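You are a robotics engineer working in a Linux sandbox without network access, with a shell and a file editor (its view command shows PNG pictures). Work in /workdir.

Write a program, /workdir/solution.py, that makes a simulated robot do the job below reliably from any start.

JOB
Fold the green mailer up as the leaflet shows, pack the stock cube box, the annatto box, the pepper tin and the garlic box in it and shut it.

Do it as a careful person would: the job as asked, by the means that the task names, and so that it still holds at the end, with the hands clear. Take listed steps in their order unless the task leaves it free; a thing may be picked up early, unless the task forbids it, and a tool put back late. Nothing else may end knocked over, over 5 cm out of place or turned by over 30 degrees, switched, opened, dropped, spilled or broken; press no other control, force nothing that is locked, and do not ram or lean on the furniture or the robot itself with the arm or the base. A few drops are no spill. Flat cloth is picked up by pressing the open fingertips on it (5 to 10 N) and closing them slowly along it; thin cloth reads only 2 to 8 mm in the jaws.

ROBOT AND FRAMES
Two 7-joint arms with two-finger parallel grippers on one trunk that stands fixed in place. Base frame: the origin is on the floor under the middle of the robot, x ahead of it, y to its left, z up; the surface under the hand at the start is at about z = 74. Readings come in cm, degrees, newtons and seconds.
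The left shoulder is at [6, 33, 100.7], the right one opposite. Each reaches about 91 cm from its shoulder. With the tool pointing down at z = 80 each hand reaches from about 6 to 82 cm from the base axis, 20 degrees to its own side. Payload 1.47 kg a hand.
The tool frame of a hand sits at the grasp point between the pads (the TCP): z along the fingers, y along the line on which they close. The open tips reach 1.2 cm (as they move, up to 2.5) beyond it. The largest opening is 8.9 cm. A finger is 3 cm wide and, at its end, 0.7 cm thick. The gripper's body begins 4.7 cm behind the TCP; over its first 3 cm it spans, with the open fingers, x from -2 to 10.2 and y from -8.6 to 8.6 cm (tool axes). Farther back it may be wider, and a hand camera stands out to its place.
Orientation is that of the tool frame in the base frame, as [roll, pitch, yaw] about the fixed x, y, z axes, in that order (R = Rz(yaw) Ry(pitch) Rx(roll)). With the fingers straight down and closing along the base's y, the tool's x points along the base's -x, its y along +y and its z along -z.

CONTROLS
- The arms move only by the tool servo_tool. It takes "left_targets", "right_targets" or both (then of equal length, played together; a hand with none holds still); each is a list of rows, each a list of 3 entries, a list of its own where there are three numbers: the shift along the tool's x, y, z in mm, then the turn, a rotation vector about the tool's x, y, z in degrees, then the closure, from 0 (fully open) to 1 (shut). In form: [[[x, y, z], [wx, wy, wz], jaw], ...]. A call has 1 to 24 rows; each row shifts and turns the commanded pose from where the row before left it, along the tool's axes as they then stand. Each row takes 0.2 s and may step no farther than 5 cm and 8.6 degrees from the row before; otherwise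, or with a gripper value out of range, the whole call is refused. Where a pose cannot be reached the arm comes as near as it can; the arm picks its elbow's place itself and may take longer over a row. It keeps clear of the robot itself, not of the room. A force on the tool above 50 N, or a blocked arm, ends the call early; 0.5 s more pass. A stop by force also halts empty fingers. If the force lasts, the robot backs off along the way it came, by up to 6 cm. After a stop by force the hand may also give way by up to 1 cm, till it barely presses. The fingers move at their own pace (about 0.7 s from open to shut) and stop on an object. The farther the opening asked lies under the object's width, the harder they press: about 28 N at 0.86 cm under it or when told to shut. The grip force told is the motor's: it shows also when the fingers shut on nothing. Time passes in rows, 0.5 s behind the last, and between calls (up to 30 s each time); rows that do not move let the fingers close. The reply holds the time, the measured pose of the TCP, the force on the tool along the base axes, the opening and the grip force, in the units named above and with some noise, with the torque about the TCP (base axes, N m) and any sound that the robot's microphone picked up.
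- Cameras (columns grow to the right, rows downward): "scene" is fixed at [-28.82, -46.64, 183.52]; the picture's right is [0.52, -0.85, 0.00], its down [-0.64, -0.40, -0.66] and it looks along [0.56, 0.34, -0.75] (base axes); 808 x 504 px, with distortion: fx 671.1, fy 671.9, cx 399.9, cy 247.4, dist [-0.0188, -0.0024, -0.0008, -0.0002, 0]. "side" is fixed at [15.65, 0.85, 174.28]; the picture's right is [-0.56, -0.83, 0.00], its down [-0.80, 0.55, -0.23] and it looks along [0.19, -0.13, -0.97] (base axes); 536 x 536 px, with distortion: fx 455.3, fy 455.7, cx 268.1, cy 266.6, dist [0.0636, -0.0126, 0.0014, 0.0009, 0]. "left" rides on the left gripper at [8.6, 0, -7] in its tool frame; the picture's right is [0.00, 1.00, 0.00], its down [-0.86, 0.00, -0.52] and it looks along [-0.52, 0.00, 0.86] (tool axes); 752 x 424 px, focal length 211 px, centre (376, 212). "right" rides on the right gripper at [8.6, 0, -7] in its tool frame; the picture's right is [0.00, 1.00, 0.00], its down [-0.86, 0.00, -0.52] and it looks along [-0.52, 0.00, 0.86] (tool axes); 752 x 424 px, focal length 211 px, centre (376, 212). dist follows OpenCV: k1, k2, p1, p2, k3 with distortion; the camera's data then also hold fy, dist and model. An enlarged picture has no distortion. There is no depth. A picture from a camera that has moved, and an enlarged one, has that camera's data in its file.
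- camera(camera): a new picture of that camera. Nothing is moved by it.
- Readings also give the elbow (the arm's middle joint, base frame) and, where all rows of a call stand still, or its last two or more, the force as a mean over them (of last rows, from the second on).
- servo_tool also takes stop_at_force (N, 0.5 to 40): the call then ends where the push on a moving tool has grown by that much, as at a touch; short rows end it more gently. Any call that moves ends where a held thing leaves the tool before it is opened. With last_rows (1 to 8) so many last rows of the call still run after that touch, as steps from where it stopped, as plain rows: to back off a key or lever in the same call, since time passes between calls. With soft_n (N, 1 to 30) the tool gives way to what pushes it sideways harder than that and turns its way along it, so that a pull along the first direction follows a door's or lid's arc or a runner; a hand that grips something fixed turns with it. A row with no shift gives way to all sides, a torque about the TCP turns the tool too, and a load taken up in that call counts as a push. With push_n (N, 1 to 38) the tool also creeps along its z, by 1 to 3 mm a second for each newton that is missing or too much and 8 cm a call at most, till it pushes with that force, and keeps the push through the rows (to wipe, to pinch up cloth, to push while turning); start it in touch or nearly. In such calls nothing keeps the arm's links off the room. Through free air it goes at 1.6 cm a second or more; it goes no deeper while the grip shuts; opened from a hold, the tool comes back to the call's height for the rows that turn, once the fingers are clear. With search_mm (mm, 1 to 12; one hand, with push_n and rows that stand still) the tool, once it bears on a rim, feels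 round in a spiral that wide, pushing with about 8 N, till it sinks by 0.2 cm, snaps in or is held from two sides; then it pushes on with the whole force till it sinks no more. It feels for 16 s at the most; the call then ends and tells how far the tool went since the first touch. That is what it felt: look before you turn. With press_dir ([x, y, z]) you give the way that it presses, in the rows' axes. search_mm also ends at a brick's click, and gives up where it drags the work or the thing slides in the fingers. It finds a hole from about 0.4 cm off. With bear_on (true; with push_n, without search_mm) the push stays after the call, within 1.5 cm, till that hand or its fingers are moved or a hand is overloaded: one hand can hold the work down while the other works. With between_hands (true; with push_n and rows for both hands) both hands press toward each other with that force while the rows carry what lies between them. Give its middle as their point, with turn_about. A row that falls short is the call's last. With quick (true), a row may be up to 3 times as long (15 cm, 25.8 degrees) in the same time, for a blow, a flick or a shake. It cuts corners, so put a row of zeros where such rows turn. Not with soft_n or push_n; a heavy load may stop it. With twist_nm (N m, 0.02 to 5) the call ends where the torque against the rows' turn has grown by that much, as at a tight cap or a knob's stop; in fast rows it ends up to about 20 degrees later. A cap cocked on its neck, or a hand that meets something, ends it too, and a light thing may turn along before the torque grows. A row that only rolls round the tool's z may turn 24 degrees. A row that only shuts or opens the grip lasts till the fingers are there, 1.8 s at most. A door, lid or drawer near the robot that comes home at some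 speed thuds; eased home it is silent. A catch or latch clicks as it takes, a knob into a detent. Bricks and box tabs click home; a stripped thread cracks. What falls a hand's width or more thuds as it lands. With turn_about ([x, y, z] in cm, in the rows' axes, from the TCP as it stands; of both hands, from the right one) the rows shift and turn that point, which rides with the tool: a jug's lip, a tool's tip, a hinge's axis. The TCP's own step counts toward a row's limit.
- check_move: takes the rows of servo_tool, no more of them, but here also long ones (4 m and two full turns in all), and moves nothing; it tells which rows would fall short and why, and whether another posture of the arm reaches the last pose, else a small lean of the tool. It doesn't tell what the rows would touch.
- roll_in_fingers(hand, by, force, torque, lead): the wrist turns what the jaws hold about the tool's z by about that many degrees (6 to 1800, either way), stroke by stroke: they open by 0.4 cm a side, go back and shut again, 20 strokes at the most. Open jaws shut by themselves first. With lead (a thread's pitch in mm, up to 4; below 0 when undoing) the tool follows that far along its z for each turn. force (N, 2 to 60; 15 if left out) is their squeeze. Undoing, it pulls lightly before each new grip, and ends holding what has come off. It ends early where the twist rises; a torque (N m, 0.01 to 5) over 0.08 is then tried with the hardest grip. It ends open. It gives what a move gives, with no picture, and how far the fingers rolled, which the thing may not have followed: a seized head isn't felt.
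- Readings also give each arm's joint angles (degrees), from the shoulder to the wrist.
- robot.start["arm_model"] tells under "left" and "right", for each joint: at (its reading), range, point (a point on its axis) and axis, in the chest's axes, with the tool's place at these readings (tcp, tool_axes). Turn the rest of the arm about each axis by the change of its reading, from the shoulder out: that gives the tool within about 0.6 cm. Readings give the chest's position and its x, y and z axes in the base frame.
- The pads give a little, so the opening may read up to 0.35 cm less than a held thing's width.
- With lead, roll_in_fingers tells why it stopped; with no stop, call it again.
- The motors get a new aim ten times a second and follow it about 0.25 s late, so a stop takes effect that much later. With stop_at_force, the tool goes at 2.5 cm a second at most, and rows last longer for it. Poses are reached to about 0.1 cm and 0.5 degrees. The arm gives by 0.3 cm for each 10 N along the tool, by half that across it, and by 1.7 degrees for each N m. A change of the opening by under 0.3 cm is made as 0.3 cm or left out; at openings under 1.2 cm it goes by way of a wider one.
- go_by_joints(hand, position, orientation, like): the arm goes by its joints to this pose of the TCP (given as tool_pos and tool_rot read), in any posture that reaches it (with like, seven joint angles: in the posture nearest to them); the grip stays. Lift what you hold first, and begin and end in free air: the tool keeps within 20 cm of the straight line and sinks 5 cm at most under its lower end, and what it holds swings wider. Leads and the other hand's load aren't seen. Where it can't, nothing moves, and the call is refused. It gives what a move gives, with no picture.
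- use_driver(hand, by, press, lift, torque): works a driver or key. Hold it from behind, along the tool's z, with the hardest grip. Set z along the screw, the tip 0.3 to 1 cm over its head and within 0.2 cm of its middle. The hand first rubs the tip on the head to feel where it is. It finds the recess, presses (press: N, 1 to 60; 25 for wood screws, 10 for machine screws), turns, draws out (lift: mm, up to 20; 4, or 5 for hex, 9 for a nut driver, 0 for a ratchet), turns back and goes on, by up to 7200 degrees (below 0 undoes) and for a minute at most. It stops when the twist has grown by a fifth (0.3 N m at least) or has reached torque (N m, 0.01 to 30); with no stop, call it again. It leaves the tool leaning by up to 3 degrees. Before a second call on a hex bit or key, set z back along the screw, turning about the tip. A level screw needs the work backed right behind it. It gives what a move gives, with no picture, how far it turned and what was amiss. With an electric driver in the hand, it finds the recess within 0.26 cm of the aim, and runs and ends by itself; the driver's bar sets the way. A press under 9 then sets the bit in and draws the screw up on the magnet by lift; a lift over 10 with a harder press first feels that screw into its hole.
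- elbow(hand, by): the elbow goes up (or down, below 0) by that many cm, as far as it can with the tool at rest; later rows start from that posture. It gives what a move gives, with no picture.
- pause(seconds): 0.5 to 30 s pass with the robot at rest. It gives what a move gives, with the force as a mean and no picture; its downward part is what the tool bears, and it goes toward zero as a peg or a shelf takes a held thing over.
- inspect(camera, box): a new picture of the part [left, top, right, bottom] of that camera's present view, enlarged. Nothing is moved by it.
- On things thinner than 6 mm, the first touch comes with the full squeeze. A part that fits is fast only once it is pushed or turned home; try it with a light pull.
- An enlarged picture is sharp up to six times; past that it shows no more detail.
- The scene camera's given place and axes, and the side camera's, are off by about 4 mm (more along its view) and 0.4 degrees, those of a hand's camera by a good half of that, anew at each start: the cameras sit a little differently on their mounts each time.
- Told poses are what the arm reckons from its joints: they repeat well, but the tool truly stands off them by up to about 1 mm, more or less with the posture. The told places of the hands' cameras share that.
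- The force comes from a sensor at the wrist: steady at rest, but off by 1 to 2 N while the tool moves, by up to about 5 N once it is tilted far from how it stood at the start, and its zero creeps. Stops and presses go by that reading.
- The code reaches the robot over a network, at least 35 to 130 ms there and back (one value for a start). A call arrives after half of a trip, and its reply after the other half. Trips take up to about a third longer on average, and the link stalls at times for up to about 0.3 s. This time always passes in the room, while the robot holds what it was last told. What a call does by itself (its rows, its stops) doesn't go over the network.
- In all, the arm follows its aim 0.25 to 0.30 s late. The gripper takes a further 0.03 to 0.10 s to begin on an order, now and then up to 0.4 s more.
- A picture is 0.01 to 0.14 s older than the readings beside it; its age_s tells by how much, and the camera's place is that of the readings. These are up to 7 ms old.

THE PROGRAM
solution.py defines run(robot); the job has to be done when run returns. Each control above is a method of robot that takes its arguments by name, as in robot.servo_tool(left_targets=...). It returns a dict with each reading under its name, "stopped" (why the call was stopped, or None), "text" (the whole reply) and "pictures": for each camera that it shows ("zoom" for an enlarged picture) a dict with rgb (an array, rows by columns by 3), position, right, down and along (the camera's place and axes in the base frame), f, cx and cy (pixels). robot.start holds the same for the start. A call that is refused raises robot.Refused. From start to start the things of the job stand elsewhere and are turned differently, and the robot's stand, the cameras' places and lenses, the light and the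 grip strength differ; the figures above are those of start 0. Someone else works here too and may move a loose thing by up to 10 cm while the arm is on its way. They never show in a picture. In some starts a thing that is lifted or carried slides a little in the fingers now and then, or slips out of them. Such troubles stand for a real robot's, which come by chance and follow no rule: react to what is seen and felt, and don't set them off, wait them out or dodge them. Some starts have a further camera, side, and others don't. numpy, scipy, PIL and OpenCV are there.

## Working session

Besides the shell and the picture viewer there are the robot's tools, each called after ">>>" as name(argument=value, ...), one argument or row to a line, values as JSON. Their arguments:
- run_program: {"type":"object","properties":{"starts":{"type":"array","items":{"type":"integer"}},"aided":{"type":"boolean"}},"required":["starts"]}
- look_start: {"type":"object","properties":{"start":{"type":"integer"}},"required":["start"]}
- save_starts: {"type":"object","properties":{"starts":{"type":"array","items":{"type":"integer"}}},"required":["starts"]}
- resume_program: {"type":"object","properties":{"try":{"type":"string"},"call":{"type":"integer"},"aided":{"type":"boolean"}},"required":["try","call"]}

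Start 0 reads:
time: 0.0
left_tool_pos: [46.23, -1.16, 102.08]
left_tool_rot: [-179.9, 0.0, -179.9]
left_contact_force: [0.0, 0.0, 0.0]
left_wrist_torque: [0.0, 0.0, 0.0]
left_gripper_width: 8.89
left_grasp_force: 0.0
left_joint angles: [28.6, 9.9, 12.9, 96.2, -2.2, 74.0, -138.0]
left_elbow: [14.31, 27.18, 128.7]
right_tool_pos: [40.98, -34.17, 104.66]
right_tool_rot: [-179.9, 0.1, -179.9]
right_contact_force: [0.0, 0.0, 0.0]
right_wrist_torque: [0.0, 0.0, 0.0]
right_gripper_width: 8.89
right_grasp_force: 0.1
right_joint angles: [68.8, -46.8, -49.0, 125.8, -33.5, 89.3, -148.9]
right_elbow: [2.9, -52.21, 123.29]
chest position: [0.0, -0.0, 100.7]
chest axes: [[1.0, 0.0004, 0.0], [-0.0004, 1.0, 0.0], [0.0, 0.0, 1.0]]
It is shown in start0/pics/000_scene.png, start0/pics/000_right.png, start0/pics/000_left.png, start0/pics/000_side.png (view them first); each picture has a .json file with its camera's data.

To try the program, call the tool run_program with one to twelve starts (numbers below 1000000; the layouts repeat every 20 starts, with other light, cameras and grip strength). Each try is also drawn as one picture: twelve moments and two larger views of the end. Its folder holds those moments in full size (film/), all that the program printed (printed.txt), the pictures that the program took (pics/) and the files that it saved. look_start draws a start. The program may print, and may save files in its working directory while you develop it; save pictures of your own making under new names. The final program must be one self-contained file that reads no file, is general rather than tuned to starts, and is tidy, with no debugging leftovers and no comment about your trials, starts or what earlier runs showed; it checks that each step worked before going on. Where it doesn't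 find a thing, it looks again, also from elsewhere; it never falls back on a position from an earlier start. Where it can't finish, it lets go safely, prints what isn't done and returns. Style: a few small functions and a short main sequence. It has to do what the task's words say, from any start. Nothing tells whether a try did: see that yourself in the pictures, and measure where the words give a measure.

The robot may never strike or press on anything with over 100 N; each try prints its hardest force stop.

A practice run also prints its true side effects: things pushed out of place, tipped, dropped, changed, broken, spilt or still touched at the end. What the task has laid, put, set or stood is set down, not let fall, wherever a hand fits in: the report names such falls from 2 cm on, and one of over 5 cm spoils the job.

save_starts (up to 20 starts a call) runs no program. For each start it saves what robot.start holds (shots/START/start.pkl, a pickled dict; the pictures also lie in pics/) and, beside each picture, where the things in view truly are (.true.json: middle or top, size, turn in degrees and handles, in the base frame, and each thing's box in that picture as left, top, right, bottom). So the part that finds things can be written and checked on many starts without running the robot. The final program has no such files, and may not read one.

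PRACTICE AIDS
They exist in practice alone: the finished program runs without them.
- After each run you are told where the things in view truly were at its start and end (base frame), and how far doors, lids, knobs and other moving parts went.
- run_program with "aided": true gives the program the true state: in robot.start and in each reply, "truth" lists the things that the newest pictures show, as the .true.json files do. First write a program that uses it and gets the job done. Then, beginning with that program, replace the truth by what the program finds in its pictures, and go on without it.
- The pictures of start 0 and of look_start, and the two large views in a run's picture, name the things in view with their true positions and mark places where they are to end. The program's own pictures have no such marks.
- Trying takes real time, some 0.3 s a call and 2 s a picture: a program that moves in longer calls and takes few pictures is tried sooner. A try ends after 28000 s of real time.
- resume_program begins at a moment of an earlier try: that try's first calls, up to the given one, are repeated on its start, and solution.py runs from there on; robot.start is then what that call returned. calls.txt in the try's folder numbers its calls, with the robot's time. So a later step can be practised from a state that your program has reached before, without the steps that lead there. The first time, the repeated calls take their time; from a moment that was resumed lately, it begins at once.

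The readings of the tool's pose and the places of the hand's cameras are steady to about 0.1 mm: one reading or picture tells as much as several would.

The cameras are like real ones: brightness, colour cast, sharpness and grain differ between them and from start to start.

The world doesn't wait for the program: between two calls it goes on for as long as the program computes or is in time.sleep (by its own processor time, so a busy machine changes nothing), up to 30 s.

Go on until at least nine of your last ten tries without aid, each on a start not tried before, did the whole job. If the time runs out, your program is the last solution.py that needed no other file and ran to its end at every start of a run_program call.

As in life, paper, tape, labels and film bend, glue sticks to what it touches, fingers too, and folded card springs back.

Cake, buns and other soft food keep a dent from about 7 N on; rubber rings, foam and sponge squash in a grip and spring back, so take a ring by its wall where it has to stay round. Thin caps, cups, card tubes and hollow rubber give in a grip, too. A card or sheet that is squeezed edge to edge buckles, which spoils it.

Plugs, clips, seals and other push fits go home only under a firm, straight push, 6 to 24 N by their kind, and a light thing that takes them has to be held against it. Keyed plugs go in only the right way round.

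```bash
cd /workdir; ls -laR . | head -60; cat start0/pics/*.json; nproc; free -g
```

```text
.:
total 16
drwxr-xr-x  4 agent agent 4096 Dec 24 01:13 .
drwxr-xr-x 22 root  root  4096 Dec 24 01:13 ..
drwxr-xr-x  2 agent agent 4096 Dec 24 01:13 pics
drwxr-xr-x  3 agent agent 4096 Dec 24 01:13 start0

./pics:
total 8
drwxr-xr-x 2 agent agent 4096 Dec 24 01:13 .
drwxr-xr-x 4 agent agent 4096 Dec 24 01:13 ..

./start0:
total 12
drwxr-xr-x 3 agent agent 4096 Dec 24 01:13 .
drwxr-xr-x 4 agent agent 4096 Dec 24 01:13 ..
drwxr-xr-x 2 agent agent 4096 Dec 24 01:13 pics

./start0/pics:
total 1876
drwxr-xr-x 2 agent agent   4096 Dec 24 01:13 .
drwxr-xr-x 3 agent agent   4096 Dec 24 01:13 ..
-rw-r--r-- 1 agent agent    195 Jan  1  1970 000_left.json
-rw-r--r-- 1 agent agent 472208 Jan  1  1970 000_left.png
-rw-r--r-- 1 agent agent    194 Jan  1  1970 000_right.json
-rw-r--r-- 1 agent agent 419358 Jan  1  1970 000_right.png
-rw-r--r-- 1 agent agent    279 Jan  1  1970 000_scene.json
-rw-r--r-- 1 agent agent 587715 Jan  1  1970 000_scene.png
-rw-r--r-- 1 agent agent    273 Jan  1  1970 000_side.json
-rw-r--r-- 1 agent agent 408809 Jan  1  1970 000_side.png
{"position": [37.83, -1.27, 109.07], "right": [-0.0015, 1.0, -0.0028], "down": [0.8559, 0.0027, 0.5173], "along": [0.5173, -0.0015, -0.8559], "f": 210.9, "cx": 376.0, "cy": 212.0, "age_s": 0.035}{"position": [32.25, -34.07, 111.55], "right": [-0.0005, 1.0, -0.0024], "down": [0.855, 0.0017, 0.5187], "along": [0.5187, -0.0018, -0.855], "f": 210.9, "cx": 376.0, "cy": 212.0, "age_s": 0.044}{"position": [-28.82, -46.64, 183.52], "right": [0.5241, -0.8517, 0.0], "down": [-0.6424, -0.3953, -0.6566], "along": [0.5592, 0.3441, -0.7543], "f": 671.1, "cx": 399.9, "cy": 247.4, "fy": 671.9, "dist": [-0.0188, -0.0024, -0.0008, -0.0002, 0], "model":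 "radial", "age_s": 0.083}{"position": [15.65, 0.85, 174.28], "right": [-0.5613, -0.8276, 0.0], "down": [-0.8048, 0.5458, -0.233], "along": [0.1929, -0.1308, -0.9725], "f": 455.3, "cx": 268.1, "cy": 266.6, "fy": 455.7, "dist": [0.0636, -0.0126, 0.0014, 0.0009, 0], "model": "radial", "age_s": 0.074}2
               total        used        free      shared  buff/cache   available
Mem:               3           0           3           0           0           3
Swap:              0           0           0
```

View /workdir/start0/pics/000_scene.png

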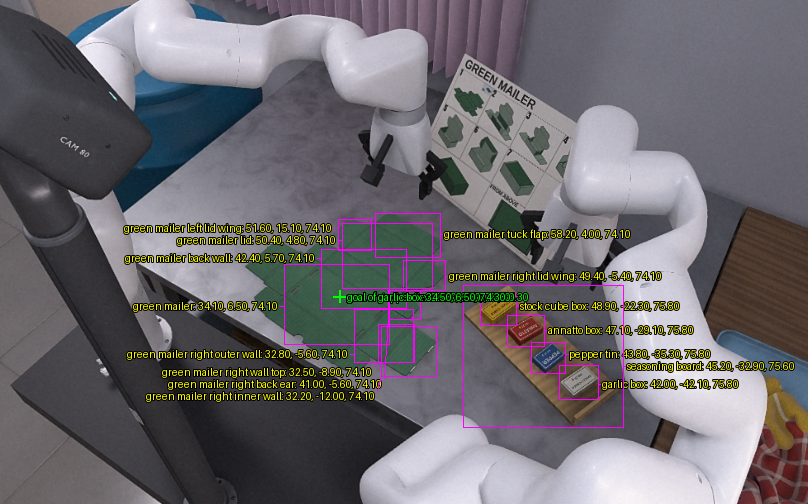

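View /workdir/start0/pics/000_side.png

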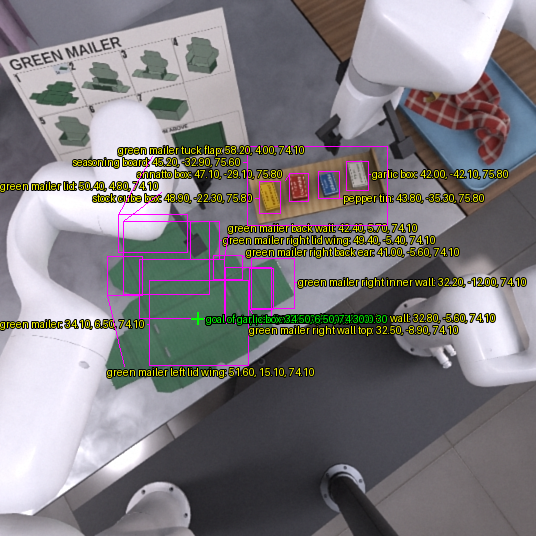

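View /workdir/start0/pics/000_left.png

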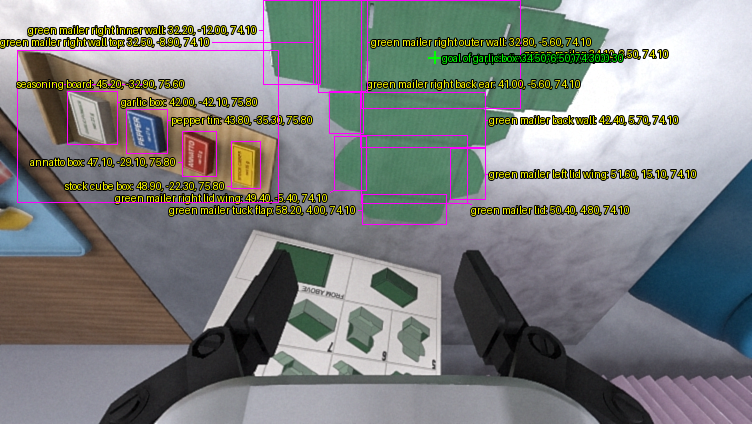

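View /workdir/start0/pics/000_right.png

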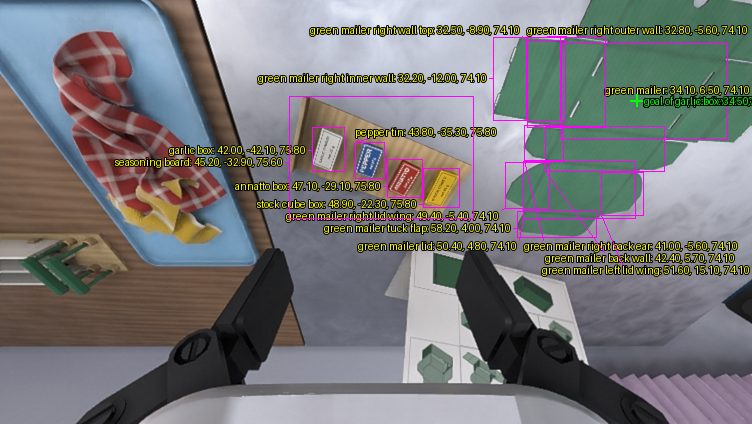

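>>> save_starts(
  starts=[0,1,2,3,4,5,6,7,8,9,10,11,12,13,14,15,16,17,18,19],
)

```text
shots/0: start.pkl, pics/000_scene.true.json, pics/000_right.true.json, pics/000_left.true.json, pics/000_side.true.json
shots/1: start.pkl, pics/000_scene.true.json, pics/000_right.true.json, pics/000_left.true.json, pics/000_side.true.json
shots/2: start.pkl, pics/000_scene.true.json, pics/000_right.true.json, pics/000_left.true.json, pics/000_side.true.json
shots/3: start.pkl, pics/000_scene.true.json, pics/000_right.true.json, pics/000_left.true.json, pics/000_side.true.json
shots/4: start.pkl, pics/000_scene.true.json, pics/000_right.true.json, pics/000_left.true.json, pics/000_side.true.json
shots/5: start.pkl, pics/000_scene.true.json, pics/000_right.true.json, pics/000_left.true.json, pics/000_side.true.json
shots/6: start.pkl, pics/000_scene.true.json, pics/000_right.true.json, pics/000_left.true.json, pics/000_side.true.json
shots/7: start.pkl, pics/000_scene.true.json, pics/000_right.true.json, pics/000_left.true.json, pics/000_side.true.json
shots/8: start.pkl, pics/000_scene.true.json, pics/000_right.true.json, pics/000_left.true.json, pics/000_side.true.json
shots/9: start.pkl, pics/000_scene.true.json, pics/000_right.true.json, pics/000_left.true.json, pics/000_side.true.json
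shots/10: start.pkl, pics/000_scene.true.json, pics/000_right.true.json, pics/000_left.true.json, pics/000_side.true.json
shots/11: start.pkl, pics/000_scene.true.json, pics/000_right.true.json, pics/000_left.true.json, pics/000_side.true.json
shots/12: start.pkl, pics/000_scene.true.json, pics/000_right.true.json, pics/000_left.true.json, pics/000_side.true.json
shots/13: start.pkl, pics/000_scene.true.json, pics/000_right.true.json, pics/000_left.true.json, pics/000_side.true.json
shots/14: start.pkl, pics/000_scene.true.json, pics/000_right.true.json, pics/000_left.true.json, pics/000_side.true.json
shots/15: start.pkl, pics/000_scene.true.json, pics/000_right.true.json, pics/000_left.true.json, pics/000_side.true.json
shots/16: start.pkl, pics/000_scene.true.json, pics/000_right.true.json, pics/000_left.true.json, pics/000_side.true.json
shots/17: start.pkl, pics/000_scene.true.json, pics/000_right.true.json, pics/000_left.true.json, pics/000_side.true.json
shots/18: start.pkl, pics/000_scene.true.json, pics/000_right.true.json, pics/000_left.true.json, pics/000_side.true.json
shots/19: start.pkl, pics/000_scene.true.json, pics/000_right.true.json, pics/000_left.true.json, pics/000_side.true.json
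```

```bash
cd /workdir; ls shots/0/pics shots/1/pics; cat shots/0/pics/000_scene.true.json | python3 -m json.tool | tr -d ' \n' | sed 's/},/},\n/g'; echo; python3 -c "
import pickle
d=pickle.load(open('shots/0/start.pkl','rb'))
for k,v in d.items():
    if k=='pictures':
        for c,p in v.items(): print(c,{a:(b if a!='rgb' else b.shape) for a,b in p.items()})
    else: print(k,v)
"; python3 -V; pip list 2>/dev/null
```

```text
shots/0/pics:
000_left.json
000_left.png
000_left.true.json
000_right.json
000_right.png
000_right.true.json
000_scene.json
000_scene.png
000_scene.true.json
000_side.json
000_side.png
000_side.true.json

shots/1/pics:
000_left.json
000_left.png
000_left.true.json
000_right.json
000_right.png
000_right.true.json
000_scene.json
000_scene.png
000_scene.true.json
000_side.json
000_side.png
000_side.true.json
{"time_s":0.0,"things":[{"name":"greenmailer","centre":[34.1,6.5,74.1],"size":[18.6,10.8,0.3],"yaw":-96.0,"tilt":0,"foot_top_z":[74.0,74.3],"box":[284,264,389,344]},
{"name":"stockcubebox","centre":[48.9,-22.3,75.8],"size":[6.6,3.4,1.7],"yaw":162.0,"tilt":0,"foot_top_z":[75.0,76.7],"box":[480,293,516,325]},
{"name":"greenmailerinside","top":[34.5,6.5,74.3],"size":[14.2,8.1],"yaw":-96.0},
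{"name":"annattobox","centre":[47.1,-29.1,75.8],"size":[5.8,3.6,1.7],"yaw":155.0,"tilt":0,"foot_top_z":[75.0,76.7],"box":[507,315,544,346]},
{"name":"peppertin","centre":[43.8,-35.3,75.8],"size":[5.4,3.6,1.6],"yaw":161.0,"tilt":0,"foot_top_z":[75.0,76.6],"box":[531,342,565,373]},
{"name":"garlicbox","centre":[42.0,-42.1,75.8],"size":[6.2,3.4,1.6],"yaw":157.0,"tilt":0,"foot_top_z":[75.0,76.6],"box":[559,365,598,399]},
{"name":"greenmailerrightlidwing","centre":[49.4,-5.4,74.1],"handles":[[50.3,-7.5,74.1]],"moves":"turns","axis":[-0.99,0.1,0.0],"pivot":[49.4,-3.3,74.1],"now":0.0,"shut_open":[90.0,0.0],"box":[403,260,445,290]},
{"name":"greenmailerrightbackear","centre":[41.0,-5.6,74.1],"handles":[[40.5,-7.4,74.1]],"moves":"turns","axis":[-0.99,0.1,0.0],"pivot":[41.5,-3.3,74.1],"now":0.0,"shut_open":[90.0,0.0],"box":[388,290,420,319]},
{"name":"greenmailerlid","centre":[50.4,4.8,74.1],"moves":"turns","axis":[-0.1,-0.99,0.0],"pivot":[45.2,5.4,74.1],"now":-0.0,"shut_open":[90.0,0.0],"box":[342,223,432,288]},
{"name":"greenmailerbackwall","centre":[42.4,5.7,74.1],"moves":"turns","axis":[-0.1,-0.99,0.0],"pivot":[39.5,6.0,74.1],"now":-0.0,"shut_open":[90.0,0.0],"box":[321,249,406,308]},
{"name":"seasoningboard","centre":[45.2,-32.9,75.6],"size":[12.0,30.0,3.2],"yaw":159.0,"tilt":0,"foot_top_z":[74.0,77.2],"box":[463,285,623,427]},
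{"name":"greenmailertuckflap","centre":[58.2,4.0,74.1],"handles":[[59.9,3.9,74.1]],"moves":"turns","axis":[-0.1,-0.99,0.0],"pivot":[55.6,4.3,74.1],"now":-0.0,"shut_open":[90.0,0.0],"box":[375,213,440,257]},
{"name":"greenmailerrightouterwall","centre":[32.8,-5.6,74.1],"moves":"turns","axis":[-0.99,0.1,0.0],"pivot":[33.1,-2.7,74.1],"now":-0.0,"shut_open":[90.0,0.0],"box":[354,309,413,362]},
{"name":"greenmailerrightwalltop","centre":[32.5,-8.9,74.1],"moves":"turns","axis":[-0.99,0.1,0.0],"pivot":[32.5,-8.5,74.1],"now":0.0,"shut_open":[90.0,0.0],"box":[378,324,414,362]},
{"name":"greenmailerleftlidwing","centre":[51.6,15.1,74.1],"handles":[[52.9,17.0,74.1]],"moves":"turns","axis":[0.99,-0.1,0.0],"pivot":[51.1,13.0,74.1],"now":0.0,"shut_open":[90.0,0.0],"box":[338,219,371,250]},
{"name":"greenmailerrightinnerwall","centre":[32.2,-12.0,74.1],"handles":[[31.9,-14.1,74.1]],"moves":"turns","axis":[-0.99,0.1,0.0],"pivot":[32.4,-9.2,74.1],"now":0.0,"shut_open":[90.0,0.0],"box":[381,326,436,376]}]}
stopped None
text time: 0.0
left_tool_pos: [46.23, -1.16, 102.08]
left_tool_rot: [-179.9, 0.0, -179.9]
left_contact_force: [0.0, 0.0, 0.0]
left_wrist_torque: [0.0, 0.0, 0.0]
left_gripper_width: 8.89
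left_grasp_force: 0.0
left_joint angles: [28.6, 9.9, 12.9, 96.2, -2.2, 74.0, -138.0]
left_elbow: [14.31, 27.18, 128.7]
right_tool_pos: [40.98, -34.17, 104.66]
right_tool_rot: [-179.9, 0.1, -179.9]
right_contact_force: [0.0, 0.0, 0.0]
right_wrist_torque: [0.0, 0.0, 0.0]
right_gripper_width: 8.89
right_grasp_force: 0.1
right_joint angles: [68.8, -46.8, -49.0, 125.8, -33.5, 89.3, -148.9]
right_elbow: [2.9, -52.21, 123.29]
chest position: [0.0, -0.0, 100.7]
chest axes: [[1.0, 0.0004, 0.0], [-0.0004, 1.0, 0.0], [0.0, 0.0, 1.0]]
time 0.0
left_tool_pos [46.23, -1.16, 102.08]
left_tool_rot [-179.9, 0.0, -179.9]
left_contact_force [0.0, 0.0, 0.0]
left_wrist_torque [0.0, 0.0, 0.0]
left_gripper_width 8.89
left_grasp_force 0.0
left_joint angles [28.6, 9.9, 12.9, 96.2, -2.2, 74.0, -138.0]
left_elbow [14.31, 27.18, 128.7]
right_tool_pos [40.98, -34.17, 104.66]
right_tool_rot [-179.9, 0.1, -179.9]
right_contact_force [0.0, 0.0, 0.0]
right_wrist_torque [0.0, 0.0, 0.0]
right_gripper_width 8.89
right_grasp_force 0.1
right_joint angles [68.8, -46.8, -49.0, 125.8, -33.5, 89.3, -148.9]
right_elbow [2.9, -52.21, 123.29]
chest position [0.0, -0.0, 100.7]
chest axes [[1.0, 0.0004, 0.0], [-0.0004, 1.0, 0.0], [0.0, 0.0, 1.0]]
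scene {'position': array([-28.82, -46.64, 183.52]), 'right': array([ 0.5241, -0.8517,  0.    ]), 'down': array([-0.6424, -0.3953, -0.6566]), 'along': array([ 0.5592,  0.3441, -0.7543]), 'f': 671.1, 'cx': 399.9, 'cy': 247.4, 'fy': 671.9, 'dist': array([-0.0188, -0.0024, -0.0008, -0.0002,  0.    ]), 'model': 'radial', 'age_s': 0.083, 'rgb': (504, 808, 3)}
right {'position': array([ 32.25, -34.07, 111.55]), 'right': array([-5.0e-04,  1.0e+00, -2.4e-03]), 'down': array([0.855 , 0.0017, 0.5187]), 'along': array([ 0.5187, -0.0018, -0.855 ]), 'f': 210.9, 'cx': 376.0, 'cy': 212.0, 'age_s': 0.044, 'rgb': (424, 752, 3)}
left {'position': array([ 37.83,  -1.27, 109.07]), 'right': array([-0.0015,  1.    , -0.0028]), 'down': array([0.8559, 0.0027, 0.5173]), 'along': array([ 0.5173, -0.0015, -0.8559]), 'f': 210.9, 'cx': 376.0, 'cy': 212.0, 'age_s': 0.035, 'rgb': (424, 752, 3)}
side {'position': array([ 15.65,   0.85, 174.28]), 'right': array([-0.5613, -0.8276,  0.    ]), 'down': array([-0.8048,  0.5458, -0.233 ]), 'along': array([ 0.1929, -0.1308, -0.9725]), 'f': 455.3, 'cx': 268.1, 'cy': 266.6, 'fy': 455.7, 'dist': array([ 0.0636, -0.0126,  0.0014,  0.0009,  0.    ]), 'model': 'radial', 'age_s': 0.074, 'rgb': (536, 536, 3)}
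arm_model {'left': {'at': [28.56, 9.9, 12.93, 96.25, -2.18, 74.03, -137.97], 'range': [[-175.0, 175.0], [-116.0, 118.0], [-175.0, 175.0], [-3.0, 181.0], [-175.0, 175.0], [-95.0, 178.0], [-175.0, 175.0]], 'point': [[6.0, 33.0, 0.0], [6.0, 33.0, 0.0], [10.43, 30.59, 28.86], [14.29, 27.15, 27.98], [40.58, 3.95, 26.05], [40.58, 3.95, 26.05], [46.23, -1.15, 16.36]], 'axis': [[0.0, 0.0, -1.0], [0.4781, 0.8783, 0.0], [-0.1511, 0.0822, -0.9851], [0.6596, 0.7506, -0.0385], [-0.7155, 0.6427, 0.2739], [0.6679, 0.7442, -0.0019], [0.0003, 0.0023, 1.0]], 'slides': [False, False, False, False, False, False, False], 'tcp': [46.23, -1.18, 1.38], 'tool_axes': [[-1.0, -0.0021, 0.0003], [-0.0021, 1.0, -0.0023], [-0.0003, -0.0023, -1.0]]}, 'right': {'at': [68.85, -46.83, -48.97, 125.78, -33.53, 89.31, -148.93], 'range': [[-175.0, 175.0], [-116.0, 118.0], [-175.0, 175.0], [-3.0, 181.0], [-175.0, 175.0], [-95.0, 178.0], [-175.0, 175.0]], 'point': [[6.0, -33.0, 0.0], [6.0, -33.0, 0.0], [-1.71, -52.93, 20.05], [2.83, -52.16, 22.56], [34.42, -38.08, 28.63], [34.42, -38.08, 28.63], [40.95, -34.17, 18.93]], 'axis': [[0.0, 0.0, 1.0], [-0.9326, 0.3609, 0.0], [-0.2632, -0.6802, 0.6842], [-0.4259, 0.7182, 0.5502], [0.8561, 0.5166, -0.0116], [-0.5167, 0.8562, -0.0026], [0.0016, -0.002, -1.0]], 'slides': [False, False, False, False, False, False, False], 'tcp': [40.97, -34.2, 3.95], 'tool_axes': [[-1.0, -0.0008, -0.0016], [-0.0008, 1.0, -0.002], [0.0016, -0.002, -1.0]]}}
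Python 3.13.15
```

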